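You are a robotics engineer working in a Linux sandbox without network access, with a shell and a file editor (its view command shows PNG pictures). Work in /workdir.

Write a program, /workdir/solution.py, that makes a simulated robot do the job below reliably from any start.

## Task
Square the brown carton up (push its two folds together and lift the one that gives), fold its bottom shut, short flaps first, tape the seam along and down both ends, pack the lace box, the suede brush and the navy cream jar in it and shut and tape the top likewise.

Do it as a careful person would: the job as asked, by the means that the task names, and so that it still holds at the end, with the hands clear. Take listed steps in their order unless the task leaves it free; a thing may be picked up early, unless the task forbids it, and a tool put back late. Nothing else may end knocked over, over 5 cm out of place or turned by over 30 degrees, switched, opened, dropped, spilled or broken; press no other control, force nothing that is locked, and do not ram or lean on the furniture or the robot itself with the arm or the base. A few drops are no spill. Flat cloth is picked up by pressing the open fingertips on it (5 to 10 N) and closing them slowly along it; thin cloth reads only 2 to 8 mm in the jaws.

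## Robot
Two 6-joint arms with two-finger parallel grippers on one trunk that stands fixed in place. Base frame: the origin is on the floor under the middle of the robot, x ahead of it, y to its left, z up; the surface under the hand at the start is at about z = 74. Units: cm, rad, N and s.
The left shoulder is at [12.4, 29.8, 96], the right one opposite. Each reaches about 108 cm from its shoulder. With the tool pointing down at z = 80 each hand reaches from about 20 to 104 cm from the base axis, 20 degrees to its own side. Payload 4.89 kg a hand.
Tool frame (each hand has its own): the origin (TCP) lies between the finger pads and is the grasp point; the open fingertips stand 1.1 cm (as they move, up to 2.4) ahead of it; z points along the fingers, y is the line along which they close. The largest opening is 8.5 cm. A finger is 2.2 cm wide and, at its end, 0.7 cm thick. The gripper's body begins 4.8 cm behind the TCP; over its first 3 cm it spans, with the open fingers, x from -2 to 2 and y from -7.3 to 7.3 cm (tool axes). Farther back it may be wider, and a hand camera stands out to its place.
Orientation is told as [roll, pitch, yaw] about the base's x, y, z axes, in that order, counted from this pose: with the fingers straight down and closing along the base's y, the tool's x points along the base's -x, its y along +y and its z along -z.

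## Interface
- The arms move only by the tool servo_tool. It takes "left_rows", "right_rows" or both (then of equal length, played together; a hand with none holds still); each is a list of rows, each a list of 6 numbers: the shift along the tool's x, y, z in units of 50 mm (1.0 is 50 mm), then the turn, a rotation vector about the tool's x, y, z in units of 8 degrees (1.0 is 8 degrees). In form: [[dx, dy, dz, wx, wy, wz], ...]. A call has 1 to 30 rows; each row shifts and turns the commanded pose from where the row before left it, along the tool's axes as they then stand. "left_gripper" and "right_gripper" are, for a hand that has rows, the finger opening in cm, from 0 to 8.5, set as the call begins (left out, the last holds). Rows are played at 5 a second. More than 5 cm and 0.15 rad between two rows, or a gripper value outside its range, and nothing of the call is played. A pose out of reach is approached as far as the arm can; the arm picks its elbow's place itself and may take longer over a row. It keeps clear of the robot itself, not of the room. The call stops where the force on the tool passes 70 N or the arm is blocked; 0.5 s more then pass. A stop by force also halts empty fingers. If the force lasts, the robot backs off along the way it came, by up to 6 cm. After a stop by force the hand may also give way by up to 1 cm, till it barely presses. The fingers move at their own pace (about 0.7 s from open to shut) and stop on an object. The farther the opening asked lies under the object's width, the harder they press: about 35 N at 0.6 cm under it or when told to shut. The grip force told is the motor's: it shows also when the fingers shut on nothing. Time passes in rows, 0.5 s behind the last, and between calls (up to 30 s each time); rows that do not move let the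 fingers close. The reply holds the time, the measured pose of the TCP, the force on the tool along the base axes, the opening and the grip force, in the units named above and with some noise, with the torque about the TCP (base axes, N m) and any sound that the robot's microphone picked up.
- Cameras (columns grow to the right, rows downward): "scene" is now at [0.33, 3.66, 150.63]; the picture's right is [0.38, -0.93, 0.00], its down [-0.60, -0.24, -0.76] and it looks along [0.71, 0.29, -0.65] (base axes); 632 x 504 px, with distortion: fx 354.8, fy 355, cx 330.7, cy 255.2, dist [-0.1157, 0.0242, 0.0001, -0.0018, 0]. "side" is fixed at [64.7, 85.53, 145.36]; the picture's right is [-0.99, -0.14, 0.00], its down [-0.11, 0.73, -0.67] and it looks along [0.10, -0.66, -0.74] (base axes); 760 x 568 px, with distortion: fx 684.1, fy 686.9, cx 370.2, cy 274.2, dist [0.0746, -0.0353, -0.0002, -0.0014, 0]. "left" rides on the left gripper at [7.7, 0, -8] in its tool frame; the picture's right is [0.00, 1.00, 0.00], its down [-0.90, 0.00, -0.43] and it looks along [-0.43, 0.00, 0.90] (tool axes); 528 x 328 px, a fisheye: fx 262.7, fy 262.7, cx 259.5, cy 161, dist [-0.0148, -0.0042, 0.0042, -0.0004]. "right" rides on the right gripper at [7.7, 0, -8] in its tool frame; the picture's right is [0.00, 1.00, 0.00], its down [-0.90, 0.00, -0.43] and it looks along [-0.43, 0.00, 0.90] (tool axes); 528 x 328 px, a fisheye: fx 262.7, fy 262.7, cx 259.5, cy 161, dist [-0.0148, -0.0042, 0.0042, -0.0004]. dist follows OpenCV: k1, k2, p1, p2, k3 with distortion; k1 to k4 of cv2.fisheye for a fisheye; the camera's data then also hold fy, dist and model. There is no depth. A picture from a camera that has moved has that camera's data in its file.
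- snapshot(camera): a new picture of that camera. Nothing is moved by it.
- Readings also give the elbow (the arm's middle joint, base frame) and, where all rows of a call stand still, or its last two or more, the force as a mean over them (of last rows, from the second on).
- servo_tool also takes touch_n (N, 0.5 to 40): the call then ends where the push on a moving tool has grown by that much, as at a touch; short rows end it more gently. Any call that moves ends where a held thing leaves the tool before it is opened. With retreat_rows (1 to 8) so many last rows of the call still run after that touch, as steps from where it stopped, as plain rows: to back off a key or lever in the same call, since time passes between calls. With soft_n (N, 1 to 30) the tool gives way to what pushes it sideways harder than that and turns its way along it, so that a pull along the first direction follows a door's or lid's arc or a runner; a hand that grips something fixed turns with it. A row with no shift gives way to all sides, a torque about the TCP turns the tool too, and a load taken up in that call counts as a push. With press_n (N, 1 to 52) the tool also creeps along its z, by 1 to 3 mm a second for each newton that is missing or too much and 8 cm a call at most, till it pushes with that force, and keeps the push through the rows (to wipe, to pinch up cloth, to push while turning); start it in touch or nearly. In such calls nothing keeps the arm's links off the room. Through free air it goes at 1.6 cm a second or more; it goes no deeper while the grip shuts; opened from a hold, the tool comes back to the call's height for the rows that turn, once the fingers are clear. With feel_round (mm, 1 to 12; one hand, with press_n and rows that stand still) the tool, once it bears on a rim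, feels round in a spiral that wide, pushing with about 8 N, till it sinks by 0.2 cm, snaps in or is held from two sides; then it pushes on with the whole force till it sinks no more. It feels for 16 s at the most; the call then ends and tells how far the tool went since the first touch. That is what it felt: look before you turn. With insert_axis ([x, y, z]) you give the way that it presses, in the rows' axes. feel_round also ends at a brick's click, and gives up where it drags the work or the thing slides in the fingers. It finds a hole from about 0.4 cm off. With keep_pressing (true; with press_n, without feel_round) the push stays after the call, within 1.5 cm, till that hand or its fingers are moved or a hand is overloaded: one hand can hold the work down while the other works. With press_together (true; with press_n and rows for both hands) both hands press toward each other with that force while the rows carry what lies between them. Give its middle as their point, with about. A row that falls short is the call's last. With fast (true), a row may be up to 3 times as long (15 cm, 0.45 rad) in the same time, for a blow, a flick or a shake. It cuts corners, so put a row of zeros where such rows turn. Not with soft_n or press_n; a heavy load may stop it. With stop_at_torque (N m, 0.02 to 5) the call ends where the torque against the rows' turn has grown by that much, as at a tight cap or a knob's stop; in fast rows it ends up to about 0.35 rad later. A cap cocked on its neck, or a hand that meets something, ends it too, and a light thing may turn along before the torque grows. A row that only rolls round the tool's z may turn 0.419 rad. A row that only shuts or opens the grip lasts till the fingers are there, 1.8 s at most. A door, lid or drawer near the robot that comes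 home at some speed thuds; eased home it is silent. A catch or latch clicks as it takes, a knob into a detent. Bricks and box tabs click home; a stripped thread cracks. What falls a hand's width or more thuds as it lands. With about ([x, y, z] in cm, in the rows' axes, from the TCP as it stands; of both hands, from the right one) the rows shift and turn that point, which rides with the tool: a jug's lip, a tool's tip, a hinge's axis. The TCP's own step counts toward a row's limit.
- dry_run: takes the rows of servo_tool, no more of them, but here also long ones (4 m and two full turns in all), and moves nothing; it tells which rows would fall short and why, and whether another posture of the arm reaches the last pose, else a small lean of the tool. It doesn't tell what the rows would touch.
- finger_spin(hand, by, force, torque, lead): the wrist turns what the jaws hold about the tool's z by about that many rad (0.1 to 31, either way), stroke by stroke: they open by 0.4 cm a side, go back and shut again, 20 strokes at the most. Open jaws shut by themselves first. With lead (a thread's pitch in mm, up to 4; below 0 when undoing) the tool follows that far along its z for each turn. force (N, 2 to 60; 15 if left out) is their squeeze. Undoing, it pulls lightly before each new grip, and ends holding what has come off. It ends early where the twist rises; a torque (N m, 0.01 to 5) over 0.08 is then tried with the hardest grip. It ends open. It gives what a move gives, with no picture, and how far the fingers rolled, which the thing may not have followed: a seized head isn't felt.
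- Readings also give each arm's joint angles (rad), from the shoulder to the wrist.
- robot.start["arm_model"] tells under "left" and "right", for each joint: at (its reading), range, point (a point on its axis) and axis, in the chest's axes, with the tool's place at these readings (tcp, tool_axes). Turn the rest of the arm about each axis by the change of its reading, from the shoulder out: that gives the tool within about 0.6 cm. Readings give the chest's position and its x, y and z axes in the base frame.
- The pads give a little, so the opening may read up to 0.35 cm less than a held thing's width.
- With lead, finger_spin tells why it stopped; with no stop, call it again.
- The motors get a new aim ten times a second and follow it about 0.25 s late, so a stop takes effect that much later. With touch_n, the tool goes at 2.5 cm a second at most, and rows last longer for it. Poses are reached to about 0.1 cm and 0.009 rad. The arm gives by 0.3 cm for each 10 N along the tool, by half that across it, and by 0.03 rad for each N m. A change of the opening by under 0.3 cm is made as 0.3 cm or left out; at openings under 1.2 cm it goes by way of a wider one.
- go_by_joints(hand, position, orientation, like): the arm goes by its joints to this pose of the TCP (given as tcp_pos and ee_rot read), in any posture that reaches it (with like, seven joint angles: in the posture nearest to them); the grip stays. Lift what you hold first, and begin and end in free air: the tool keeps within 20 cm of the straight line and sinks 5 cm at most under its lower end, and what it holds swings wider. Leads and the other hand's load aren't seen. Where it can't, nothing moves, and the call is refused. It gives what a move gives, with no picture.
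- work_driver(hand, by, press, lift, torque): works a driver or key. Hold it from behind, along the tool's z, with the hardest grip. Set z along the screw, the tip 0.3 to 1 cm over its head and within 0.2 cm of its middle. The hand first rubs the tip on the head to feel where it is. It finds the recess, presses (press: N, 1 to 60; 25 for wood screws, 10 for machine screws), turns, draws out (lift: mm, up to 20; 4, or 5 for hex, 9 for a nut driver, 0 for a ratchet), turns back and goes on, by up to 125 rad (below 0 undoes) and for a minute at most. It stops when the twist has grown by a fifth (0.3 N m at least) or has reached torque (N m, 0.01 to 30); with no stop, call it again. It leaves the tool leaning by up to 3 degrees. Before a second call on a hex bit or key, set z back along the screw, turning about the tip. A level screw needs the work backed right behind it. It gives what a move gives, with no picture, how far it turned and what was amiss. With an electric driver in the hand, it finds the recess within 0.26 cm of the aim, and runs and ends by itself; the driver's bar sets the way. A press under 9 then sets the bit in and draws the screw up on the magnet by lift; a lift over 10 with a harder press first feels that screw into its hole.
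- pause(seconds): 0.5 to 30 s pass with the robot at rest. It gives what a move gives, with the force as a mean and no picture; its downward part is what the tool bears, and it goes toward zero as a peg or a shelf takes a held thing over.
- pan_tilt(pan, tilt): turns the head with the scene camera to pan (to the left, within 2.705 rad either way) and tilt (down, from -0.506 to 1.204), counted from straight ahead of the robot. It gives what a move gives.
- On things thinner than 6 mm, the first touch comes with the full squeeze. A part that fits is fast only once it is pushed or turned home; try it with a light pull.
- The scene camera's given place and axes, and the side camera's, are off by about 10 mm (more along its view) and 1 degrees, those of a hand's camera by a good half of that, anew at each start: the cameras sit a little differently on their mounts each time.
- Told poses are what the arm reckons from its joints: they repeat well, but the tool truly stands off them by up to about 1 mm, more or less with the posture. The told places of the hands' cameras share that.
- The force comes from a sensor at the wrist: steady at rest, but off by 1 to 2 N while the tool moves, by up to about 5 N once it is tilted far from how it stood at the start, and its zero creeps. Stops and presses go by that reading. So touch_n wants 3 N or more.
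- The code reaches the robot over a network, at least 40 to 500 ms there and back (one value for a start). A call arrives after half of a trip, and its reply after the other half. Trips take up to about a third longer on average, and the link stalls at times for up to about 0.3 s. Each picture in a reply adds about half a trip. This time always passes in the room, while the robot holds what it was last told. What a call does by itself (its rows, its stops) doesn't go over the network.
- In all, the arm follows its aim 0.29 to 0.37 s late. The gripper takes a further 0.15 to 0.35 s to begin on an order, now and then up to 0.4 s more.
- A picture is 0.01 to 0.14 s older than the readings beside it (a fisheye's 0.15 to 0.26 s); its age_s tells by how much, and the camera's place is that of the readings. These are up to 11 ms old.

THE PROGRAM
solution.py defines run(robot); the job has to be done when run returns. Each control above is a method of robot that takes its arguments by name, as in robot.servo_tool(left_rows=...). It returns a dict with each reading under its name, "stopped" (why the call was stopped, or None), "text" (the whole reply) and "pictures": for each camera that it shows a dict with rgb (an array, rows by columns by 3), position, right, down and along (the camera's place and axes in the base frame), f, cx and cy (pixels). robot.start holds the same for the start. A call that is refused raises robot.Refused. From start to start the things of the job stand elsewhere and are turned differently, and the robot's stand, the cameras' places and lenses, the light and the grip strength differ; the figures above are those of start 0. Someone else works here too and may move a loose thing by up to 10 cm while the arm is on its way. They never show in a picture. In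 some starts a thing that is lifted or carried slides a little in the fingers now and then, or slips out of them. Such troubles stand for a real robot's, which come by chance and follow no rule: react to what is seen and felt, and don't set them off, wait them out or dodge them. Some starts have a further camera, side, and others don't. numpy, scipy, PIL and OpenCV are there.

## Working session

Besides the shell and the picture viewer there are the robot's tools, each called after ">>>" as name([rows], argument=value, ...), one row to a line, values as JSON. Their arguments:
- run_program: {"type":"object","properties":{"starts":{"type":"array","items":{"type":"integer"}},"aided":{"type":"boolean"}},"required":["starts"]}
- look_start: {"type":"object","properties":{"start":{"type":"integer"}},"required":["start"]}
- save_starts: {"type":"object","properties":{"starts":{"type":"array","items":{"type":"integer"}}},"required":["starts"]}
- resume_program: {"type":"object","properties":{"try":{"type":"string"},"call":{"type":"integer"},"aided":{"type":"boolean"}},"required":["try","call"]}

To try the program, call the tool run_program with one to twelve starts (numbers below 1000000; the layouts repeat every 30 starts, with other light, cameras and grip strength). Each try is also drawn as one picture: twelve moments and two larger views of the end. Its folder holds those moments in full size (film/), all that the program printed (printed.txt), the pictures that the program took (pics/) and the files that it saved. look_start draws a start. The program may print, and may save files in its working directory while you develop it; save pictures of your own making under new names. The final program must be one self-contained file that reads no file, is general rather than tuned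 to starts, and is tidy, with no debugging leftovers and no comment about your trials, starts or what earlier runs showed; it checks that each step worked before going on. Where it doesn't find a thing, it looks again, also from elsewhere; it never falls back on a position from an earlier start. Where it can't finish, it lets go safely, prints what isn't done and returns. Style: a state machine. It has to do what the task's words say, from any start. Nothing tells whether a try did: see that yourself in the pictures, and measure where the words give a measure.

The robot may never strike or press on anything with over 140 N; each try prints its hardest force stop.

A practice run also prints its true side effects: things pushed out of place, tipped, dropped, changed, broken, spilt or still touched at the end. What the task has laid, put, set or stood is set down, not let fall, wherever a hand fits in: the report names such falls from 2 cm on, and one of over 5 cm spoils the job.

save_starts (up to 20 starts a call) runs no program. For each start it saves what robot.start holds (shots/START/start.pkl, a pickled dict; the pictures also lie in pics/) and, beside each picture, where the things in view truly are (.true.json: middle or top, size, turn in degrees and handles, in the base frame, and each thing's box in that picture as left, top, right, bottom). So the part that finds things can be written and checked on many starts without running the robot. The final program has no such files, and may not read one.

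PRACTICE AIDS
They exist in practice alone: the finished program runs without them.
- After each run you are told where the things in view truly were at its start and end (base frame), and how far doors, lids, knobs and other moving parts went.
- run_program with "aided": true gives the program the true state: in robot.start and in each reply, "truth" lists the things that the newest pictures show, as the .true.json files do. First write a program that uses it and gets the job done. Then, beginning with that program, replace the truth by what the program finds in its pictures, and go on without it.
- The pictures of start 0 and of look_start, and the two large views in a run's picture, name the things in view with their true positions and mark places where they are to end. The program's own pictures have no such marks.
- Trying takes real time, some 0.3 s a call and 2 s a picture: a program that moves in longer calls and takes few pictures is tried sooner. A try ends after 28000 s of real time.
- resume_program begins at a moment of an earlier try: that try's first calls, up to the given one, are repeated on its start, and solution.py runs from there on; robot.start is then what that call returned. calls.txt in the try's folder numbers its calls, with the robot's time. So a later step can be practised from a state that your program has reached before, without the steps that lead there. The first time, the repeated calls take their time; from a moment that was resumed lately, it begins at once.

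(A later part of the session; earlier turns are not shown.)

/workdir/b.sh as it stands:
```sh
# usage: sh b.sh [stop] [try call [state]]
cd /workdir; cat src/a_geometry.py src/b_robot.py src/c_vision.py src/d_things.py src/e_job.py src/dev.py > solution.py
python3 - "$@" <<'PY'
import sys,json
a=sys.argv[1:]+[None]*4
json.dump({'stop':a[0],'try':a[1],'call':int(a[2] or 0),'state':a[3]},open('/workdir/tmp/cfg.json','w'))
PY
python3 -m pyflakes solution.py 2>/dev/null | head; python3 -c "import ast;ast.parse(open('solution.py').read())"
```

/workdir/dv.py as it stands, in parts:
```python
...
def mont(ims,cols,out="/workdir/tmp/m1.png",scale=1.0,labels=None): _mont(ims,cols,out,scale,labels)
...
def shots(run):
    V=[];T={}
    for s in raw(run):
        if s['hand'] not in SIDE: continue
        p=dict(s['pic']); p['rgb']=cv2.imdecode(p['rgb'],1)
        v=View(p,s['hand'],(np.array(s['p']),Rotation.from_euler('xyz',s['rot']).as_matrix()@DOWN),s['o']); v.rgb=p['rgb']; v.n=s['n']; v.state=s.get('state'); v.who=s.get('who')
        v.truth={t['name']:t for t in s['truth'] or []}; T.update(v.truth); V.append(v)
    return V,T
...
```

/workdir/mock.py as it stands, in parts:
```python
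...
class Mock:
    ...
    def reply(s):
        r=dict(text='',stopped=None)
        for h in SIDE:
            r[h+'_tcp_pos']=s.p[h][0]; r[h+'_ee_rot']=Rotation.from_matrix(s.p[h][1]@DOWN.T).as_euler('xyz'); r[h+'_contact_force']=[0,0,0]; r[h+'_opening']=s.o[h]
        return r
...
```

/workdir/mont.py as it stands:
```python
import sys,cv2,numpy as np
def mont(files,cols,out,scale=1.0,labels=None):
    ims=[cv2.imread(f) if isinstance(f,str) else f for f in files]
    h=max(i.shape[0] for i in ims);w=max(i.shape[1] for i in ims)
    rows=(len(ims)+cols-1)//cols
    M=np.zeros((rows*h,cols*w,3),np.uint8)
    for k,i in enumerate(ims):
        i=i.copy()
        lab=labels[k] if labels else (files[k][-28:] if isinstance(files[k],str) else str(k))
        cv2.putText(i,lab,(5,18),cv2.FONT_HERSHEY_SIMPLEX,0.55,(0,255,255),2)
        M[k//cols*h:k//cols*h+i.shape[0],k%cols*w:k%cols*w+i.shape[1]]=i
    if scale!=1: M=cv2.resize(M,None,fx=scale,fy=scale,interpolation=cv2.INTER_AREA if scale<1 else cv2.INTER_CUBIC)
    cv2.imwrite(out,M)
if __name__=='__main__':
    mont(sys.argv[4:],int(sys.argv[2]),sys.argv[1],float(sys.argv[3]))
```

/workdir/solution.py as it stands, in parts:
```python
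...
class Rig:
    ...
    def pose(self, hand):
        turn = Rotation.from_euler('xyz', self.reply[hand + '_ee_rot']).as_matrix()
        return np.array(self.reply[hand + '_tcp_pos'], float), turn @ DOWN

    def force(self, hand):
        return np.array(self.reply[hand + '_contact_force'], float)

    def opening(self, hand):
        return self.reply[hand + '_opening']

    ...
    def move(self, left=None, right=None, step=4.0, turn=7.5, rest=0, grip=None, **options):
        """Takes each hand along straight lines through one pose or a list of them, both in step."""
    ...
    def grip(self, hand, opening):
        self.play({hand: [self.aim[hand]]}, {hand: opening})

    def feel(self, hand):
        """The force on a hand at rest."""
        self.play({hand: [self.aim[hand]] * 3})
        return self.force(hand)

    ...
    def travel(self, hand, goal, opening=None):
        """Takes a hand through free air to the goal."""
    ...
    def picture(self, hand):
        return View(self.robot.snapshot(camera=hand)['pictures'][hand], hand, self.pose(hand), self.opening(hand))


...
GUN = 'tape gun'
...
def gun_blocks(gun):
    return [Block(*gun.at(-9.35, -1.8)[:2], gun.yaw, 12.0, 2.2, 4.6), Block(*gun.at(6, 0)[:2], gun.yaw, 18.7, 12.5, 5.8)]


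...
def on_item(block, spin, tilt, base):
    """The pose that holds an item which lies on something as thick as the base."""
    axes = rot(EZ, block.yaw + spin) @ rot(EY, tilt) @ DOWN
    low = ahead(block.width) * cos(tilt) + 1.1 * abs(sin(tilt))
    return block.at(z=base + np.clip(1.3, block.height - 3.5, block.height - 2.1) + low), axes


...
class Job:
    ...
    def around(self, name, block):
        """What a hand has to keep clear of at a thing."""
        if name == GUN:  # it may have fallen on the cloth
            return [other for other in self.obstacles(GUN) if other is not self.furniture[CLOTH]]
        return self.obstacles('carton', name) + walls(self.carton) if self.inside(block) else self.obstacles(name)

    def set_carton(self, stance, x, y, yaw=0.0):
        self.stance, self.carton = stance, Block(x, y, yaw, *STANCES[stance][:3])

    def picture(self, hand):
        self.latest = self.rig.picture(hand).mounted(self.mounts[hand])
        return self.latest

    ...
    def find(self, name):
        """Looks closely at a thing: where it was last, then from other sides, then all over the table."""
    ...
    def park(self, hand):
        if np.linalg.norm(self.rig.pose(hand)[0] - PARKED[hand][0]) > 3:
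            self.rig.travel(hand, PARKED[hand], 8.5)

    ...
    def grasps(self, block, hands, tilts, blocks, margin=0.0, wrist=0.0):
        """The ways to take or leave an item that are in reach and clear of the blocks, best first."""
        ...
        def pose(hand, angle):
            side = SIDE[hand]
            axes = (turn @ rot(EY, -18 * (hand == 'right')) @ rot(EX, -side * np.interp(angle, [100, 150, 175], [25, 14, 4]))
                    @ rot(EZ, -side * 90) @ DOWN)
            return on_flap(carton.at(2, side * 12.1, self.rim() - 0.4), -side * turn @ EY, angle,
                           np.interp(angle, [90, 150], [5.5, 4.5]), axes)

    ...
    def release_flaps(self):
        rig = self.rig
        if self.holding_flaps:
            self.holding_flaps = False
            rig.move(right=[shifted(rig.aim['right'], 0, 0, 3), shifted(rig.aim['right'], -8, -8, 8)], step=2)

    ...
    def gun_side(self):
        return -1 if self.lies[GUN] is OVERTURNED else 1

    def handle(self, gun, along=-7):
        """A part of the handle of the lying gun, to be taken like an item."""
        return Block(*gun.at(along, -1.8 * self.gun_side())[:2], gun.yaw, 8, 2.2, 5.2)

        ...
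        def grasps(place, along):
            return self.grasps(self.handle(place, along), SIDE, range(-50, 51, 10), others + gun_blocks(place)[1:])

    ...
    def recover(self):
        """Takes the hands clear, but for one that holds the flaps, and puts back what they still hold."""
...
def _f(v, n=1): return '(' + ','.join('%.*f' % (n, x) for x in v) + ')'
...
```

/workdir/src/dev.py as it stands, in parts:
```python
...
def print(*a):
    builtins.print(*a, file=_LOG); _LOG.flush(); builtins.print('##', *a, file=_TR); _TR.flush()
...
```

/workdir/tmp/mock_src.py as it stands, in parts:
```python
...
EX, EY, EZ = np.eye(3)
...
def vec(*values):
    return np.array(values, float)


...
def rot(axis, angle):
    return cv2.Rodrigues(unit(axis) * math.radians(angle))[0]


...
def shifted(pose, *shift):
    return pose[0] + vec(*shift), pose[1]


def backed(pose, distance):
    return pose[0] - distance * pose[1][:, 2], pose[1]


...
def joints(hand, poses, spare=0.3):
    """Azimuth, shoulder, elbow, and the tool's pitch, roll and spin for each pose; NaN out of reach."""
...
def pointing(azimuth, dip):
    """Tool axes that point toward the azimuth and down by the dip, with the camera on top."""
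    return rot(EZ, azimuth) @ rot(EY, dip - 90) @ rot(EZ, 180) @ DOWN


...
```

View /workdir/tmp/m1.png

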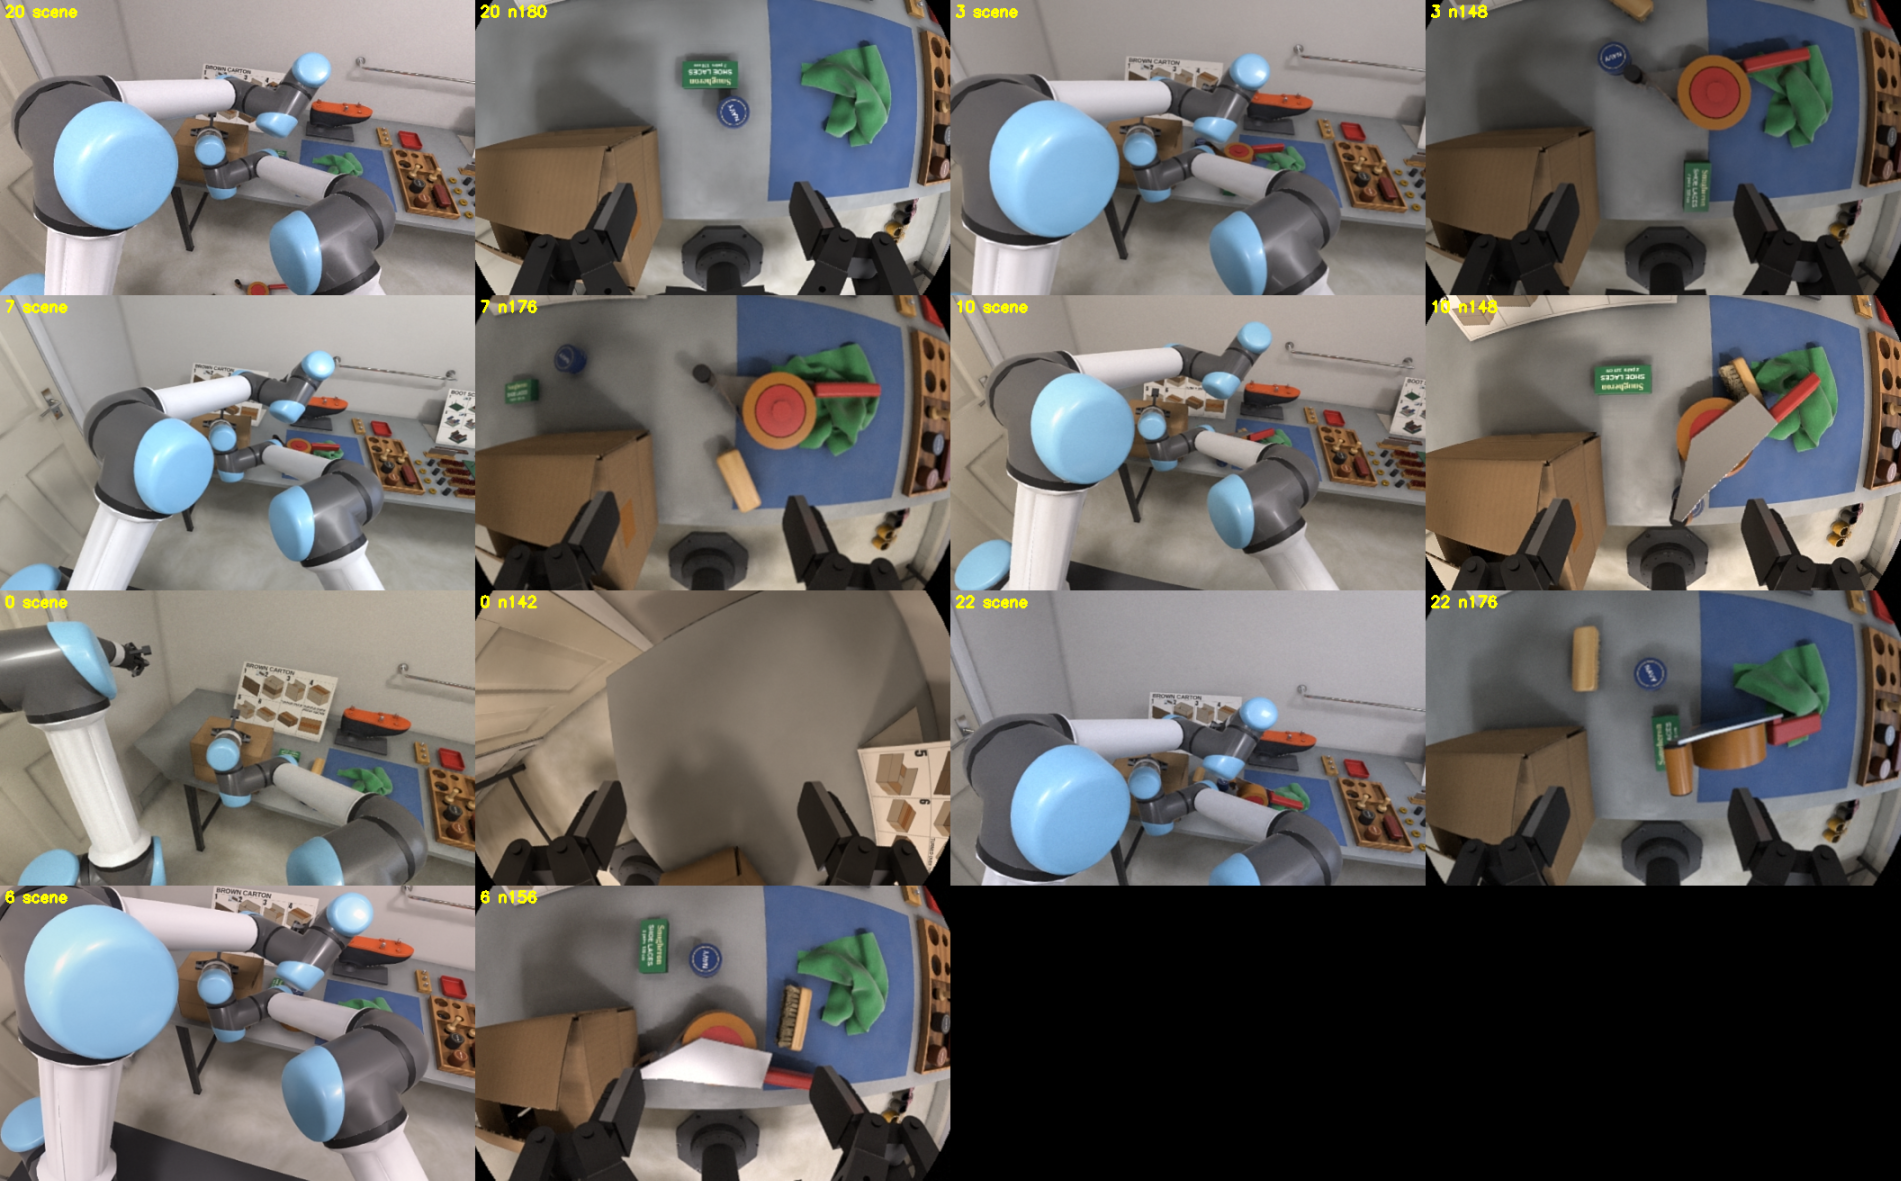

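```bash
cd /workdir; cat tr.sh; p(){ awk -v a=$2 -v b=$3 '($1+0>=a && $1+0<=b)' runs/053_start$1/trace.txt | sed 's/>servo:[0-9]*//; s/return_gun:[0-9]*>//; s/ bbf.*//' | cut -c1-200; }; p 3 149 171; echo; p 6 157 170; p 6 225 240; echo; p 22 177 193
```

```text
# sh tr.sh from to [run-prefix]
d=$(ls -d /workdir/runs/${3}* | tail -1); awk -v a=$1 -v b=$2 '/^[0-9]/{n=$1} n>=a&&n<=b' $d/trace.txt | sed -E 's/the force on the tool changed.*/touch/; s/stopped in row/r/' | sed -E "s/bbf.* rw[0-9]+//; s/bbf.* rbf-?[0-9]+//; s/look:[0-9]+>picture:[0-9]+>picture:[0-9]+//; s/picture:[0-9]+>picture:[0-9]+//; s/>travel:[0-9]+/>T/" | cut -c1-${4:-230}
149 t458 park:925>travel:357 27 L(45.9,51.9,106.0) F(-0.1,0.4,0.5) o8.5 
150 t463 look:848>travel:357 19 R(86.7,-15.6,102.0) F(-0.5,-1.1,0.0) o8.5 
151 look:849>picture:830>picture:361 PIC right
152 t471 park:925>travel:357 19 R(45.9,-31.9,105.9) F(0.2,0.0,0.8) o8.5 
153 t478 pull:1114>travel:357 29 L(87.1,-4.1,87.9) F(-0.3,0.3,-0.1) o0.0 
154 t480 pull:1115>feel:258 3 L(87.1,-4.1,87.9) F(-0.2,0.0,-0.2) o0.0 
155 t484 <genexpr>:1486>pull:1116 15 L(87.2,-4.2,82.5) F(0.0,0.0,-0.2) o0.0 
156 t486 pull:1117>feel:258 3 L(87.2,-4.3,82.5) F(-0.3,-0.2,-0.3) o0.0 
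157 t488 pull:1118>press:273 4 L(87.4,-4.4,84.2) F(-0.8,0.1,-0.3) o0.0 STOP stopped in row 4 (left hand): the arm was blocked (forearm on somethin
158 t495 park:925>travel:357 27 L(46.0,52.0,106.0) F(-0.1,0.3,0.6) o8.5 
159 t500 look:848>travel:357 19 R(86.5,-15.4,101.9) F(-0.6,-1.1,0.3) o8.5 
160 look:849>picture:830>picture:361 PIC right
161 t509 park:925>travel:357 19 R(46.1,-32.0,105.9) F(0.4,0.0,0.7) o8.5 
162 t516 pull:1114>travel:357 29 L(86.7,-4.3,87.8) F(-0.1,0.1,-0.4) o0.0 
163 t517 pull:1115>feel:258 3 L(86.7,-4.3,87.8) F(-0.2,0.1,0.3) o0.0 
164 t522 <genexpr>:1486>pull:1116 14 L(87.6,-4.2,84.3) F(0.0,0.1,0.0) o0.0 STOP stopped in row 14 (left hand): the arm was blocked (forearm on somethi
165 t524 pull:1117>feel:258 3 L(87.6,-4.2,84.3) F(0.0,0.2,0.0) o0.0 
166 t526 pull:1118>press:273 4 L(87.7,-4.2,84.0) F(-0.1,0.0,0.3) o0.0 
167 t528 pull:1118>press:273 4 L(87.7,-4.2,83.8) F(-0.5,0.3,0.2) o0.0 
168 t529 pull:1118>press:273 4 L(87.7,-4.2,83.5) F(-0.2,0.2,0.0) o0.0 
169 t531 pull:1118>press:273 4 L(87.8,-4.3,83.4) F(-0.2,-0.1,0.0) o0.0 
170 t533 pull:1118>press:273 4 L(87.8,-4.2,83.3) F(-0.4,0.1,-0.1) o0.0 
171 t535 recover:1657>draw_back:1646 2 L(87.7,-4.2,85.4) F(0.1,0.2,-0.5) o0.0 

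157 t430 look:848>travel:357 11 L(72.5,6.8,101.4) F(0.1,0.0,0.7) o8.5 
158 look:849>picture:830>picture:361 PIC left -0
159 t434 look:848>travel:357 10 L(63.1,-3.5,101.9) F(0.4,0.4,0.2) o8.5 
160 look:849>picture:830>picture:361 PIC left -0
161 t440 pick:1145>travel:357 15 L(66.0,-5.2,85.1) F(-0.6,-0.1,1.1) o5.0 
162 t444 carry_gun:1516>pick:1148 14 L(65.8,-5.1,78.0) F(-0.1,-0.6,0.5) o5.0 
163 t445 pick:1153>grip:254 1 L(65.9,-5.1,78.0) F(0.2,-1.6,0.8) o2.2 
164 t447 carry_gun:1516>pick:1158 5 L(65.8,-5.2,85.5) F(-0.1,-0.3,-4.4) o2.2 
165 t450 put:1173>travel:357 12 L(55.8,-14.1,85.6) F(2.0,1.0,-0.3) o2.2 
166 t452 carry_gun:1517>put:1174 19 L(55.6,-14.2,83.5) F(0.6,-0.9,-2.7) o2.2 STOP stopped in row 7 (left hand): the force on the tool changed by as much
167 t462 put:1173>travel:357 28 L(66.0,-5.2,85.6) F(0.5,0.2,0.2) o2.2 
168 t466 put_back:1187>put:1174 19 L(66.1,-5.3,78.1) F(-0.5,-0.2,1.8) o2.2 STOP stopped in row 19 (left hand): the force on the tool changed by as muc
169 t468 put:1178>grip:254 1 L(66.0,-5.3,78.1) F(0.3,-0.6,-0.1) o5.1 
170 t469 put_back:1187>put:1179 4 L(65.9,-5.2,85.5) F(-0.7,-0.2,-0.5) o5.1 
225 t660 look:848>travel:357 26 L(63.4,-2.6,102.0) F(-0.1,-0.6,0.4) o8.5 
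226 look:849>picture:830>picture:361 PIC left -0
227 t667 pick:1145>travel:357 16 L(65.6,-5.7,85.1) F(-0.8,0.0,-0.3) o5.0 
228 t671 carry_gun:1516>pick:1148 15 L(65.7,-5.7,78.1) F(-0.6,-0.3,0.8) o5.0 
229 t672 pick:1153>grip:254 1 L(65.7,-5.7,78.1) F(0.2,-0.7,0.4) o2.2 
230 t674 carry_gun:1516>pick:1158 5 L(65.7,-5.7,85.6) F(-0.1,-0.6,-4.8) o2.2 
231 t678 put:1173>travel:357 13 L(55.7,-14.2,85.5) F(0.7,0.8,-0.6) o2.2 
232 t681 carry_gun:1517>put:1174 18 L(55.7,-14.2,81.3) F(-0.5,0.5,-0.9) o2.2 STOP stopped in row 11 (left hand): the force on the tool changed by as muc
233 t682 put:1178>grip:254 1 L(55.6,-14.2,81.3) F(-0.2,-0.4,-0.4) o5.0 
234 t684 carry_gun:1517>put:1179 3 L(55.7,-14.2,85.6) F(-0.4,-0.2,-0.6) o5.0 
235 t691 park:925>travel:357 29 L(46.0,51.9,106.1) F(0.5,-0.5,0.1) o8.5 
236 t695 look:848>travel:357 18 R(58.7,-21.0,101.9) F(1.1,0.7,-0.5) o8.5 
237 look:849>picture:830>picture:361 PIC right -0
238 t700 park:925>travel:357 13 R(46.0,-32.0,105.9) F(0.9,-0.7,0.1) o8.5 
239 t707 turn_gun_over:1537>travel:357 27 L(44.6,-13.0,85.3) F(0.6,4.1,0.7) o7.0  left hand out of reach, approached as far as the arm can: row 26 (row 26: the arm would meet the robot's body; short b
240 t713 park:925>travel:357 27 L(46.0,52.0,106.2) F(0.3,-0.5,0.1) o8.5 

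177 t486 look:848>travel:357 11 L(78.2,5.9,101.5) F(0.5,-0.8,0.8) o8.5 
178 look:849>picture:830>picture:361 PIC left
179 t492 look:848>travel:357 13 L(75.9,-2.9,99.8) F(1.6,-0.4,1.3) o8.5 
180 look:849>picture:830>picture:361 PIC left
181 t500 park:925>travel:357 30 L(46.0,52.0,106.2) F(0.1,-0.9,0.7) o8.5 
182 t505 look:848>travel:357 21 R(78.1,-18.9,106.9) F(-1.1,0.4,0.3) o8.5 
183 look:849>picture:830>picture:361 PIC right
184 t514 park:925>travel:357 21 R(45.9,-32.1,106.1) F(0.2,-0.1,0.5) o8.5 
185 t519 pull:1114>travel:357 22 L(79.2,-7.3,93.2) F(-0.3,0.1,0.5) o0.0 
186 t520 pull:1115>feel:258 3 L(79.2,-7.3,93.2) F(-0.2,0.1,0.8) o0.0 
187 t524 <genexpr>:1486>pull:1116 15 L(79.3,-7.2,87.5) F(0.0,0.1,1.4) o0.0 STOP stopped in row 14 (left hand): the force on the tool changed by as muc
188 t526 pull:1117>feel:258 3 L(79.3,-7.2,87.5) F(-0.2,0.1,0.9) o0.0 
189 t527 pull:1118>press:273 4 L(79.2,-7.2,87.5) F(0.6,-1.4,7.4) o0.0 
190 t529 pull:1118>press:273 4 L(79.3,-7.2,87.5) F(0.0,-1.1,8.4) o0.0 
191 t533 <genexpr>:1486>pull:1119 15 L(71.6,-0.8,87.2) F(-0.1,-0.3,1.0) o0.0 
192 t534 <genexpr>:1486>pull:1121 4 L(71.5,-0.8,93.3) F(0.1,-0.4,0.1) o0.0 
193 t536 pull:1122>grip:254 1 L(71.5,-0.8,93.3) F(-0.2,-0.5,0.3) o8.5 
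```

```bash
cd /workdir; grep -n "carry_gun\|pick:" runs/052_start3/trace.txt | sed 's/>servo:[0-9]*//; s/return_gun:[0-9]*>//; s/ bbf.*//' | cut -c1-150 | tail -40; grep -n "def \|^class " src/e_job.py | sed -n 1,200p | awk -F: '{printf "%s:%s ", $1, $2}' | tr -s ' ' | cut -c1-100 >/dev/null
```

```text
44:40 t114 pick:1111>travel:355 14 L(70.7,-0.4,84.4) F(0.0,0.1,-0.4) o7.6 
45:41 pick:1112>picture:816>picture:359 PIC left
46:42 t119 relocate:1039>pick:1114 14 L(70.7,-0.4,77.4) F(-0.2,0.4,0.1) o7.6 
47:43 t121 pick:1119>grip:254 1 L(70.7,-0.4,77.4) F(-0.3,-0.1,0.5) o4.8 
48:44 t123 relocate:1039>pick:1124 4 L(70.7,-0.4,82.9) F(-0.2,0.5,-1.4) o4.8 
58:53 t151 pick:1111>travel:355 18 L(93.8,2.1,83.0) F(-0.8,1.0,-1.3) o7.1 
59:54 pick:1112>picture:816>picture:359 PIC left
60:55 t156 relocate:1039>pick:1114 15 L(94.9,-1.2,76.8) F(-0.9,1.1,-1.2) o7.1 
61:56 t158 pick:1119>grip:254 1 L(94.9,-1.2,76.9) F(-0.6,1.0,-0.3) o4.1 
62:57 t160 relocate:1039>pick:1124 4 L(94.9,-1.2,82.4) F(-1.2,1.1,-2.0) o4.1 
176:156 t477 pick:1111>travel:355 12 R(83.0,-16.7,85.0) F(-0.5,-0.3,0.7) o5.0 
177:157 pick:1112>picture:816>picture:359 PIC right
178:158 t482 carry_gun:1476>pick:1114 14 R(83.1,-16.5,78.1) F(0.0,-0.7,0.5) o5.0 
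179:159 t488 pick:1119>grip:254 1 R(83.1,-16.5,78.2) F(0.5,0.0,1.3) o2.3 
180:160 t490 carry_gun:1476>pick:1124 4 R(83.1,-16.5,83.6) F(0.2,-0.5,-2.9) o2.3 
182:162 t498 carry_gun:1477>put:1140 14 R(61.8,-21.8,78.8) F(-0.1,-0.5,2.0) o2.3 STOP stopped in row 12 (right hand): the force on the tool changed by
184:164 t502 carry_gun:1477>put:1145 3 R(61.7,-21.8,83.5) F(0.1,-0.4,0.2) o5.1 
190:168 t519 pick:1111>travel:355 17 L(61.8,-21.5,85.1) F(0.5,0.9,0.2) o5.0 
191:169 pick:1112>picture:816>picture:359 PIC left
197:172 t529 pick:1111>travel:355 11 L(61.7,-21.4,85.1) F(0.1,0.6,0.7) o5.0 
198:173 pick:1112>picture:816>picture:359 PIC left
199:174 t534 carry_gun:1476>pick:1114 15 L(61.8,-21.4,78.0) F(0.1,0.4,0.9) o5.0 
200:175 t536 pick:1119>grip:254 1 L(61.7,-21.5,78.1) F(-0.3,0.0,0.9) o2.2 
201:176 t538 carry_gun:1476>pick:1124 4 L(61.7,-21.4,83.5) F(-0.2,0.7,-3.6) o2.2 
211:183 t559 pick:1111>travel:355 11 L(61.7,-21.5,85.1) F(-0.4,0.4,0.6) o5.0 
212:184 pick:1112>picture:816>picture:359 PIC left
213:185 t564 carry_gun:1476>pick:1114 15 L(61.8,-21.5,78.0) F(-0.1,0.4,0.3) o5.0 
214:186 t566 pick:1119>grip:254 1 L(61.8,-21.5,78.1) F(-0.6,1.9,1.6) o2.2 
215:187 t568 carry_gun:1476>pick:1124 4 L(61.8,-21.5,83.5) F(-0.2,0.1,-4.2) o2.2 
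225:194 t587 pick:1111>travel:355 11 L(61.6,-21.6,85.0) F(0.2,0.5,0.5) o5.0 
226:195 pick:1112>picture:816>picture:359 PIC left
227:196 t592 carry_gun:1476>pick:1114 14 L(61.7,-21.6,78.1) F(-0.3,0.5,0.4) o5.0 
228:197 t594 pick:1119>grip:254 1 L(61.7,-21.6,78.1) F(-0.4,1.0,1.0) o2.2 
229:198 t596 carry_gun:1476>pick:1124 4 L(61.6,-21.6,83.6) F(0.4,0.5,-3.8) o2.2 
```

```bash
cd /workdir; cat > tmp/v1.py <<'E'
exec(open('/workdir/dv.py').read())
ims=[];lab=[]
for k,ns in ((7,(190,210,224,240,259)),(10,(160,176,200,298)),(6,(169,237)),(22,(200,))):
    V,T=shots('/workdir/runs/053_start%d'%k)
    for n in ns:
        v=min(V,key=lambda v:abs(v.n-n))
        ims.append(np.ascontiguousarray(v.rgb[...,::-1])); lab.append('%d n%d'%(k,v.n))
mont(ims,4,labels=lab,scale=0.8)
E
python3 tmp/v1.py
```

```text
(no output)
```

View /workdir/tmp/m1.png

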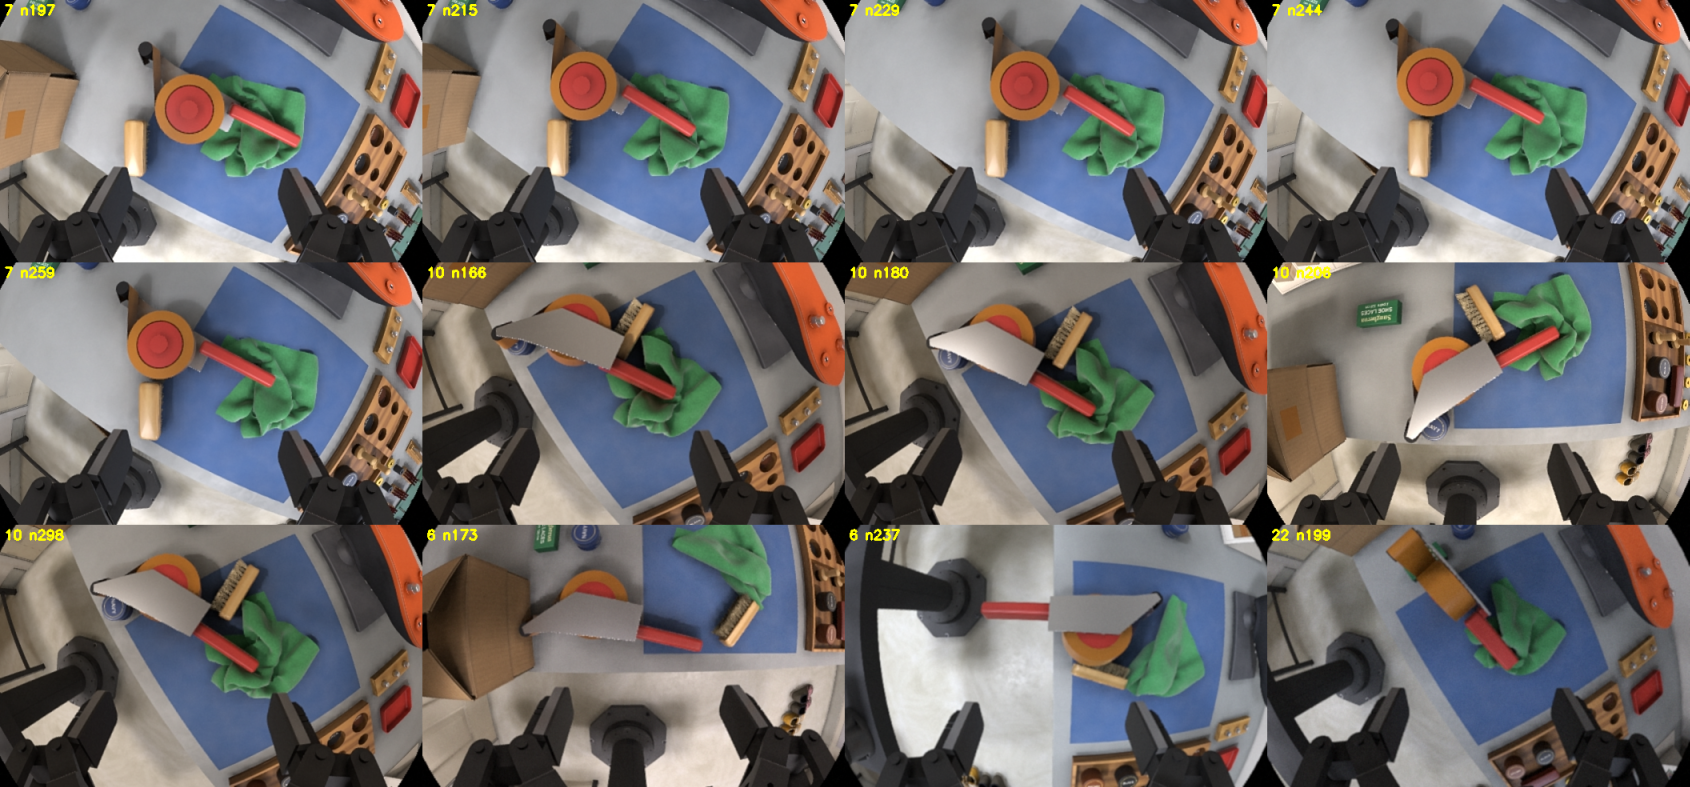

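```bash
cd /workdir; cat > tmp/f1.py <<'E'
for f in ('a_geometry','b_robot','c_vision','d_things'): exec(open(f'/workdir/src/{f}.py').read())
np.set_printoptions(precision=2,suppress=True,linewidth=170)
for E in (58.7,63.7,68.7):
  for y in (56,62):
    for dip in (0,6,12):
      for yaw in (0,15,30):
        out=[]
        for back,up in ((6,0),(0,0),(0,9)):
            ps=[shifted(backed((vec(E+4.5,y,76.9),pointing(yaw,dip)@rot(EZ,r)),back),0,0,up) for r in (0,90,180,270)]
            q=joints('left',ps,None); out.append(q)
        q=out[0][1]; q2=out[2][1]
        print(E,y,dip,yaw,'q',q[:5],'lim %.2f %.2f'%(q[1]+q[2]-q[3],q2[1]+q2[2]-q2[3]),'spin',out[1][:,5])
E
python3 tmp/f1.py | awk 'NR%1==0' | head -36
```

```text
58.7 56 0 0 q [ 0.93  1.4   2.12 -1.57 -0.93] lim 5.09 4.84 spin [ 3.14  1.57 -0.   -1.57]
58.7 56 0 15 q [ 0.7   1.42  2.16 -1.57 -0.44] lim 5.15 4.87 spin [ 3.14  1.57 -0.   -1.57]
58.7 56 0 30 q [ 0.41  1.39  2.11 -1.57  0.11] lim 5.07 4.82 spin [ 3.14  1.57  0.   -1.57]
58.7 56 6 0 q [ 0.93  1.33  2.22 -1.4  -0.92] lim 4.95 4.69 spin [ 3.04  1.47 -0.1  -1.67]
58.7 56 6 15 q [ 0.7   1.35  2.24 -1.46 -0.44] lim 5.05 4.75 spin [ 3.1   1.53 -0.04 -1.61]
58.7 56 6 30 q [ 0.41  1.32  2.19 -1.47  0.11] lim 4.97 4.71 spin [-3.13  1.58  0.01 -1.56]
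58.7 56 12 0 q [ 0.92  1.24  2.31 -1.24 -0.89] lim 4.79 4.52 spin [ 2.94  1.37 -0.2  -1.77]
58.7 56 12 15 q [ 0.69  1.26  2.32 -1.34 -0.42] lim 4.92 4.61 spin [ 3.06  1.49 -0.08 -1.65]
58.7 56 12 30 q [ 0.41  1.23  2.26 -1.36  0.11] lim 4.85 4.57 spin [-3.12  1.59  0.02 -1.55]
58.7 62 0 0 q [ 1.05  1.37  2.05 -1.57 -1.05] lim 4.99 4.76 spin [ 3.14  1.57 -0.   -1.57]
58.7 62 0 15 q [ 0.86  1.4   2.12 -1.57 -0.6 ] lim 5.09 4.82 spin [ 3.14  1.57 -0.   -1.57]
58.7 62 0 30 q [ 0.6   1.39  2.1  -1.57 -0.07] lim 5.06 4.80 spin [ 3.14  1.57 -0.   -1.57]
58.7 62 6 0 q [ 1.04  1.29  2.16 -1.37 -1.03] lim 4.82 4.59 spin [ 3.01  1.44 -0.13 -1.7 ]
58.7 62 6 15 q [ 0.86  1.32  2.21 -1.44 -0.59] lim 4.97 4.69 spin [ 3.08  1.51 -0.06 -1.63]
58.7 62 6 30 q [ 0.6   1.31  2.18 -1.47 -0.07] lim 4.96 4.68 spin [ 3.14  1.56 -0.01 -1.58]
58.7 62 12 0 q [ 1.03  1.2   2.25 -1.18 -0.99] lim 4.63 4.42 spin [ 2.89  1.32 -0.25 -1.82]
58.7 62 12 15 q [ 0.85  1.24  2.28 -1.32 -0.57] lim 4.84 4.54 spin [ 3.03  1.46 -0.11 -1.68]
58.7 62 12 30 q [ 0.6   1.23  2.25 -1.36 -0.07] lim 4.84 4.55 spin [ 3.13  1.56 -0.01 -1.58]
63.7 56 0 0 q [ 0.81  1.36  2.02 -1.57 -0.81] lim 4.95 4.71 spin [ 3.14  1.57 -0.   -1.57]
63.7 56 0 15 q [ 0.6   1.37  2.05 -1.57 -0.33] lim 4.99 4.73 spin [ 3.14  1.57 -0.   -1.57]
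63.7 56 0 30 q [ 0.35  1.35  2.   -1.57  0.17] lim 4.92 4.68 spin [ 3.14  1.57  0.   -1.57]
63.7 56 6 0 q [ 0.8   1.28  2.11 -1.42 -0.8 ] lim 4.82 4.57 spin [ 3.06  1.49 -0.09 -1.66]
63.7 56 6 15 q [ 0.59  1.29  2.13 -1.46 -0.33] lim 4.88 4.61 spin [ 3.11  1.54 -0.03 -1.6 ]
63.7 56 6 30 q [ 0.35  1.27  2.08 -1.46  0.17] lim 4.81 4.57 spin [-3.13  1.59  0.02 -1.56]
63.7 56 12 0 q [ 0.79  1.19  2.19 -1.28 -0.77] lim 4.66 4.41 spin [ 2.97  1.4  -0.17 -1.74]
63.7 56 12 15 q [ 0.59  1.2   2.2  -1.35 -0.32] lim 4.76 4.47 spin [ 3.08  1.51 -0.06 -1.63]
63.7 56 12 30 q [ 0.35  1.19  2.14 -1.36  0.17] lim 4.69 4.44 spin [-3.11  1.6   0.03 -1.54]
63.7 62 0 0 q [ 0.92  1.34  1.96 -1.57 -0.92] lim 4.87 4.64 spin [ 3.14  1.57 -0.   -1.57]
63.7 62 0 15 q [ 0.74  1.36  2.02 -1.57 -0.48] lim 4.94 4.69 spin [ 3.14  1.57 -0.   -1.57]
63.7 62 0 30 q [ 0.51  1.35  1.99 -1.57  0.01] lim 4.91 4.67 spin [ 3.14  1.57  0.   -1.57]
63.7 62 6 0 q [ 0.92  1.26  2.05 -1.4  -0.91] lim 4.72 4.49 spin [ 3.03  1.46 -0.11 -1.68]
63.7 62 6 15 q [ 0.74  1.28  2.1  -1.45 -0.48] lim 4.83 4.56 spin [ 3.1   1.53 -0.05 -1.62]
63.7 62 6 30 q [ 0.51  1.27  2.07 -1.47  0.01] lim 4.80 4.55 spin [-3.14  1.57  0.   -1.57]
63.7 62 12 0 q [ 0.91  1.18  2.14 -1.24 -0.88] lim 4.55 4.33 spin [ 2.93  1.36 -0.21 -1.78]
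63.7 62 12 15 q [ 0.73  1.19  2.17 -1.34 -0.46] lim 4.70 4.42 spin [ 3.05  1.48 -0.09 -1.66]
63.7 62 12 30 q [ 0.51  1.19  2.14 -1.36  0.01] lim 4.68 4.42 spin [-3.14  1.57  0.   -1.57]
```

```bash
cd /workdir; cat > tmp/x_grip.py <<'E'

def work(job, state):
    rig = job.rig; spy = rig.robot
    job.recover(); job.park('left'); job.release_flaps(); job.set_carton('bottom half shut', *job.carton[:3])
    def tq(tag):
        print('   ', tag, _f(rig.pose('left')[0]), 'F', _f(rig.force('left')), 'T', _f(rig.reply['left_torque'], 2), 'o', rig.opening('left'), 'g', rig.reply['left_grasp_force'])
    for along, tilt, height, shut in ((-7, 0, 5.2, 1.0), (-7, 0, 4.2, 0), (-8, 1, 4.2, 0)):
        gun = job.find(GUN); print('gun', _f(gun[:3]), job.gun_side())
        part = job.handle(gun, along)._replace(height=height)
        gs = job.grasps(part, ['left'], [-40, 40] if tilt else [0], job.around(GUN, gun) + gun_blocks(gun)[1:]); print(gs)
        g = gs[0]; pose = on_item(part, g.spin, g.tilt, 0)
        rig.travel('left', backed(pose, 7), 5); rig.feel('left'); tq('free')
        rig.move(left=pose, step=0.5, touch_n=10); rig.grip('left', shut); tq('grip')
        rig.move(left=shifted(pose, 0, 0, 9), step=1.5, rest=3); tq('lift')
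        job.picture('left')
        for i in range(2):
            rig.move(left=[shifted(pose, 0, -4, 9), shifted(pose, 0, 0, 9)], step=2, rest=10); tq('hold')
        job.picture('left')
        rig.move(left=pose, step=0.8); rig.grip('left', 5); rig.move(left=backed(pose, 7))
E
sh b.sh none 053_start6 151; cat tmp/x_grip.py >> solution.py
```

```text
(no output)
```

>>> resume_program(try="053_start6", call=152, aided=true)

```text
start 6: the program ran to its end; ended at 413 s after 1 calls; force stops 1, the hardest at 72 N; side effects: carton back bottom is still touched; carton front bottom is still touched; panel door leaf is still touched; picture: runs/054_start6/film.png
truly, at the start (base frame, cm): brown carton middle [77.3, 36.0, 74.2], turned -90.0 degrees; lace box middle [93.6, 0.6, 75.4], turned 112.0 degrees; brown carton inside top [72.9, 36.0, 82.8], turned -90.0 degrees; suede brush middle [79.8, 2.4, 76.0], turned 34.0 degrees; navy cream jar middle [63.6, -1.4, 76.1], turned -18.0 degrees; brown carton left bottom flap middle [68.3, 39.5, 74.9], turned to 0.0 degrees (shut 90.0, open 0.0); brown carton front bottom flap middle [67.9, 36.0, 74.2], turned to 0.0 degrees (shut 90.0, open 0.0); brown carton left wall middle [77.3, 39.5, 74.9], turned to 2.0 degrees (shut 90.0, open 0.0); brown carton right bottom flap middle [68.3, 15.5, 74.5], turned to -0.0 degrees (shut 90.0, open 0.0); brown carton back bottom flap middle [67.9, 19.0, 75.2], turned to 0.0 degrees (shut 90.0, open 0.0); polishing cloth middle [81.1, -20.9, 76.1], its own corners [[75.2, -13.9, 74.2], [73.0, -23.5, 74.2], [88.2, -21.1, 74.2], [86.5, -9.6, 74.3]], 30% lying open
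truly, at the end (base frame, cm): brown carton middle [61.6, 30.0, 87.6], turned -89.0 degrees; lace box middle [86.5, 14.0, 75.3], turned 180.0 degrees; brown carton inside top [70.3, 30.2, 92.1], turned -89.0 degrees; suede brush middle [75.3, -7.9, 75.9], turned -9.0 degrees; navy cream jar middle [83.8, 5.9, 76.1], turned -4.0 degrees; brown carton front bottom flap middle [65.9, 30.1, 93.0], turned to 86.0 degrees (shut 90.0, open 0.0); brown carton back bottom flap middle [74.6, 30.3, 92.8], turned to 89.1 degrees (shut 90.0, open 0.0); brown carton left bottom flap middle [70.1, 38.1, 92.3], turned to 89.7 degrees (shut 90.0, open 0.0); brown carton right bottom flap middle [70.4, 22.3, 92.3], turned to 89.7 degrees (shut 90.0, open 0.0); brown carton back wall middle [78.9, 30.4, 87.6], turned to 89.7 degrees (shut 90.0, open 0.0); brown carton left wall middle [70.0, 42.4, 87.6], turned to 90.3 degrees (shut 90.0, open 0.0); brown carton right wall middle [70.5, 18.0, 87.6], turned to 90.3 degrees (shut 90.0, open 0.0); door middle [30.0, 97.2, 99.9], turned to -0.0 degrees (shut 0.0, open 100.0); brown carton front top flap middle [61.6, 30.0, 78.3], turned to 0.4 degrees (shut 90.0, open 0.0); brown carton back top flap middle [78.9, 30.4, 78.3], turned to 1.0 degrees (shut 90.0, open 0.0); brown carton left top flap middle [70.0, 42.4, 78.7], turned to 0.0 degrees (shut 90.0, open 0.0)
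truly, parts that move: brown carton left bottom flap turns from 90 (shut) to 0 (open) degrees: 0 at the start, 0 to 158 on the way, 89.7 at the end; brown carton front bottom flap turns from 90 (shut) to 0 (open) degrees: 0 at the start, 0 to 87.5 on the way, 86 at the end; brown carton left wall turns from 90 (shut) to 0 (open) degrees: 2 at the start, 2 to 135 on the way, 90.3 at the end; brown carton right bottom flap turns from 90 (shut) to 0 (open) degrees: -0 at the start, -0 to 162.9 on the way, 89.7 at the end; brown carton back bottom flap turns from 90 (shut) to 0 (open) degrees: 0 at the start, 0 to 90.3 on the way, 89.1 at the end; brown carton back wall turns from 90 (shut) to 0 (open) degrees: 178 at the start, 45 to 178 on the way, 89.7 at the end; brown carton back top flap turns from 90 (shut) to 0 (open) degrees: 0 at the start, -0.3 to 2.5 on the way, 1 at the end; brown carton front top flap turns from 90 (shut) to 0 (open) degrees: 0 at the start, -0.6 to 1.1 on the way, 0.4 at the end
```

```bash
cd /workdir; cat runs/054_start6/log.txt | tail; cat runs/054_start6/trace.txt | cut -c1-200 | head; sed -n 148,156p runs/053_start6/calls.txt | cut -c1-150; sh tr.sh 147 155 053_start6 170
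```

```text
    self.move(**{hand: path}, step=4.8, turn=8.3, rest=1, grip=None if opening is None else {hand: opening})
    ~~~~~~~~~^^^^^^^^^^^^^^^^^^^^^^^^^^^^^^^^^^^^^^^^^^^^^^^^^^^^^^^^^^^^^^^^^^^^^^^^^^^^^^^^^^^^^^^^^^^^^^^
  File "solution.py", line 251, in move
    return self.play({hand: path + path[-1:] * rest for hand, path in paths.items()}, grip, **options)
           ~~~~~~~~~^^^^^^^^^^^^^^^^^^^^^^^^^^^^^^^^^^^^^^^^^^^^^^^^^^^^^^^^^^^^^^^^^^^^^^^^^^^^^^^^^^
  File "solution.py", line 233, in play
    raise Trouble(f'a move ended early: {stop or "out of reach"}')
<run_path>.Trouble: a move ended early: stopped in row 14 (left hand): the force on the tool passed its limit at 72 N (the readings are from after the stop); the commanded pose is now the measured one

[152 t413] end -0 -0 bbf89 btf1 bw90 fbf86 ftf0 lbf90 ltf0 lw90 rbf90
152 t413 park:925>travel:357 20 L(41.3,88.4,107.8) F(1.1,-17.7,-2.3) o8.2 R(69.5,30.5,95.0) F(-0.5,-0.1,4.3) o0.0 STOP stopped in row 14 (left hand): the force on the tool passed its limit 
## Traceback (most recent call last):
  File "solution.py", line 1774, in run
    work(job, state)
    ~~~~^^^^^^^^^^^^
  File "solution.py", line 1783, in work
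    job.recover(); job.park('left'); job.release_flaps(); job.set_carton('bottom half shut', *job.carton[:3])
                   ~~~~~~~~^^^^^^^^
  File "solution.py", line 925, in park
    self.rig.travel(hand, PARKED[hand], 8.5)
148 397.3 s servo_tool
149 400.4 s servo_tool
150 403.7 s servo_tool
151 403.9 s snapshot
152 409.1 s servo_tool
153 411.8 s servo_tool
154 418.5 s servo_tool
155 424.5 s servo_tool
156 424.8 s snapshot
147 watch_gun:1395> PIC left -0  box(86.5,14.0,75.3)180/0 inside(70.4,30.0,92.1)-89/ brush(75.0,-2.0,76.0)0/0 jar(83.8,5.9,76.1)-4/0 gun(70.8,5.2,98.9)92/90
148 t397 tape:1448>roll:1442>servo:1797 2 L(70.7,5.2,107.6) F(-0.3,0.7,-4.2) o2.2 R(69.5,30.4,94.8) F(-2.2,-1.1,11.5) o0.0 
149 t400 tape:1448>roll:1442>servo:1797 8 L(70.7,5.2,107.7) F(-0.4,0.8,0.4) o7.0 R(69.5,30.4,94.8) F(-1.8,-0.7,11.5) o0.0  heard: thud
150 t404 tape:1448>roll:1442>servo:1798 8 L(70.7,5.2,107.6) F(-0.1,1.1,0.2) o0.0 R(69.5,30.4,94.8) F(-1.8,-0.8,11.2) o0.0 
151 tape:1448>roll:1442>servo:1799 PIC scene -0  box(86.5,14.0,75.3)180/0 inside(70.4,30.0,92.1)-89/ brush(75.3,-7.9,75.9)-9/90 jar(83.8,5.9,76.1)-4/0
## DROP 151 row 94 (70.7,5.2,107.6) o 0.0 []
## tape: the tape gun has slipped out of the fingers
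## [151 t404 cpu29] take_gun bottom shut (70.2,30.2,1.1) -0 
## [151 t404 cpu29] return_gun bottom shut (70.2,30.2,1.1) -0 
152 t409 park:925>T>servo:1791 20 L(46.2,52.1,106.2) F(-0.5,-0.5,0.5) o8.5 R(69.5,30.4,94.8) F(-3.0,-1.2,11.5) o0.0 
153 t412 return_gun:1474>release_flaps:1360>servo:1791 9 R(61.6,22.5,102.2) F(-1.4,-0.7,-0.1) o0.0 
154 t418 park:925>T>servo:1791 29 R(45.9,-31.9,106.2) F(0.1,0.2,0.0) o8.5 
155 t424 look:848>T>servo:1791 25 L(73.9,4.6,102.2) F(-0.1,0.1,0.5) o8.5 
```

>>> resume_program(try="053_start6", call=151, aided=true)

```text
start 6: the program ran to its end; ended at 530 s after 49 calls; force stops 0; side effects: none; picture: runs/055_start6/film.png
truly, at the start (base frame, cm): brown carton middle [77.3, 36.0, 74.2], turned -90.0 degrees; lace box middle [93.6, 0.6, 75.4], turned 112.0 degrees; brown carton inside top [72.9, 36.0, 82.8], turned -90.0 degrees; suede brush middle [79.8, 2.4, 76.0], turned 34.0 degrees; navy cream jar middle [63.6, -1.4, 76.1], turned -18.0 degrees; brown carton left bottom flap middle [68.3, 39.5, 74.9], turned to 0.0 degrees (shut 90.0, open 0.0); brown carton front bottom flap middle [67.9, 36.0, 74.2], turned to 0.0 degrees (shut 90.0, open 0.0); brown carton left wall middle [77.3, 39.5, 74.9], turned to 2.0 degrees (shut 90.0, open 0.0); brown carton right bottom flap middle [68.3, 15.5, 74.5], turned to -0.0 degrees (shut 90.0, open 0.0); brown carton back bottom flap middle [67.9, 19.0, 75.2], turned to 0.0 degrees (shut 90.0, open 0.0); polishing cloth middle [81.1, -20.9, 76.1], its own corners [[75.2, -13.9, 74.2], [73.0, -23.5, 74.2], [88.2, -21.1, 74.2], [86.5, -9.6, 74.3]], 30% lying open
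truly, at the end (base frame, cm): brown carton middle [58.9, 29.0, 87.6], turned -87.0 degrees; lace box middle [86.5, 14.0, 75.3], turned 180.0 degrees; brown carton inside top [67.5, 29.6, 92.1], turned -87.0 degrees; suede brush middle [75.3, -7.9, 75.9], turned -9.0 degrees; navy cream jar middle [83.8, 5.9, 76.1], turned -4.0 degrees; red tape gun middle [68.8, 0.7, 76.8], turned 79.0 degrees; polishing cloth middle [81.1, -20.9, 76.1], its own corners [[75.2, -13.9, 74.2], [73.0, -23.5, 74.2], [88.2, -21.1, 74.2], [86.5, -9.6, 74.3]], 30% lying open; brown carton right wall middle [68.3, 17.2, 87.6], turned to 88.4 degrees (shut 90.0, open 0.0); brown carton right top flap middle [68.3, 17.2, 78.7], turned to 0.7 degrees (shut 90.0, open 0.0); brown carton right bottom flap middle [68.1, 21.5, 92.4], turned to 88.6 degrees (shut 90.0, open 0.0); brown cream jar middle [67.4, -48.6, 76.9], turned 0.0 degrees; black cream jar middle [75.2, -48.6, 76.9], turned 0.0 degrees; dauber brush middle [81.8, -48.3, 78.7], turned -90.0 degrees; brown carton front top flap middle [59.0, 29.1, 78.3], turned to 1.6 degrees (shut 90.0, open 0.0); shiny stud middle [105.4, -20.2, 90.8], turned -90.0 degrees; brown carton front bottom flap middle [62.2, 29.3, 95.4], turned to 51.5 degrees (shut 90.0, open 0.0)
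truly, parts that move: brown carton left bottom flap turns from 90 (shut) to 0 (open) degrees: 0 at the start, 0 to 158 on the way, 88.6 at the end; brown carton front bottom flap turns from 90 (shut) to 0 (open) degrees: 0 at the start, 0 to 87.5 on the way, 51.5 at the end; brown carton left wall turns from 90 (shut) to 0 (open) degrees: 2 at the start, 2 to 135 on the way, 88.4 at the end; brown carton right bottom flap turns from 90 (shut) to 0 (open) degrees: -0 at the start, -0 to 162.9 on the way, 88.6 at the end; brown carton back bottom flap turns from 90 (shut) to 0 (open) degrees: 0 at the start, 0 to 90.3 on the way, 53.4 at the end; brown carton back wall turns from 90 (shut) to 0 (open) degrees: 178 at the start, 45 to 178 on the way, 91.6 at the end; brown carton back top flap turns from 90 (shut) to 0 (open) degrees: 0 at the start, -0.3 to 2.5 on the way, 0.5 at the end; brown carton front top flap turns from 90 (shut) to 0 (open) degrees: 0 at the start, -0.6 to 2.2 on the way, 1.6 at the end
```

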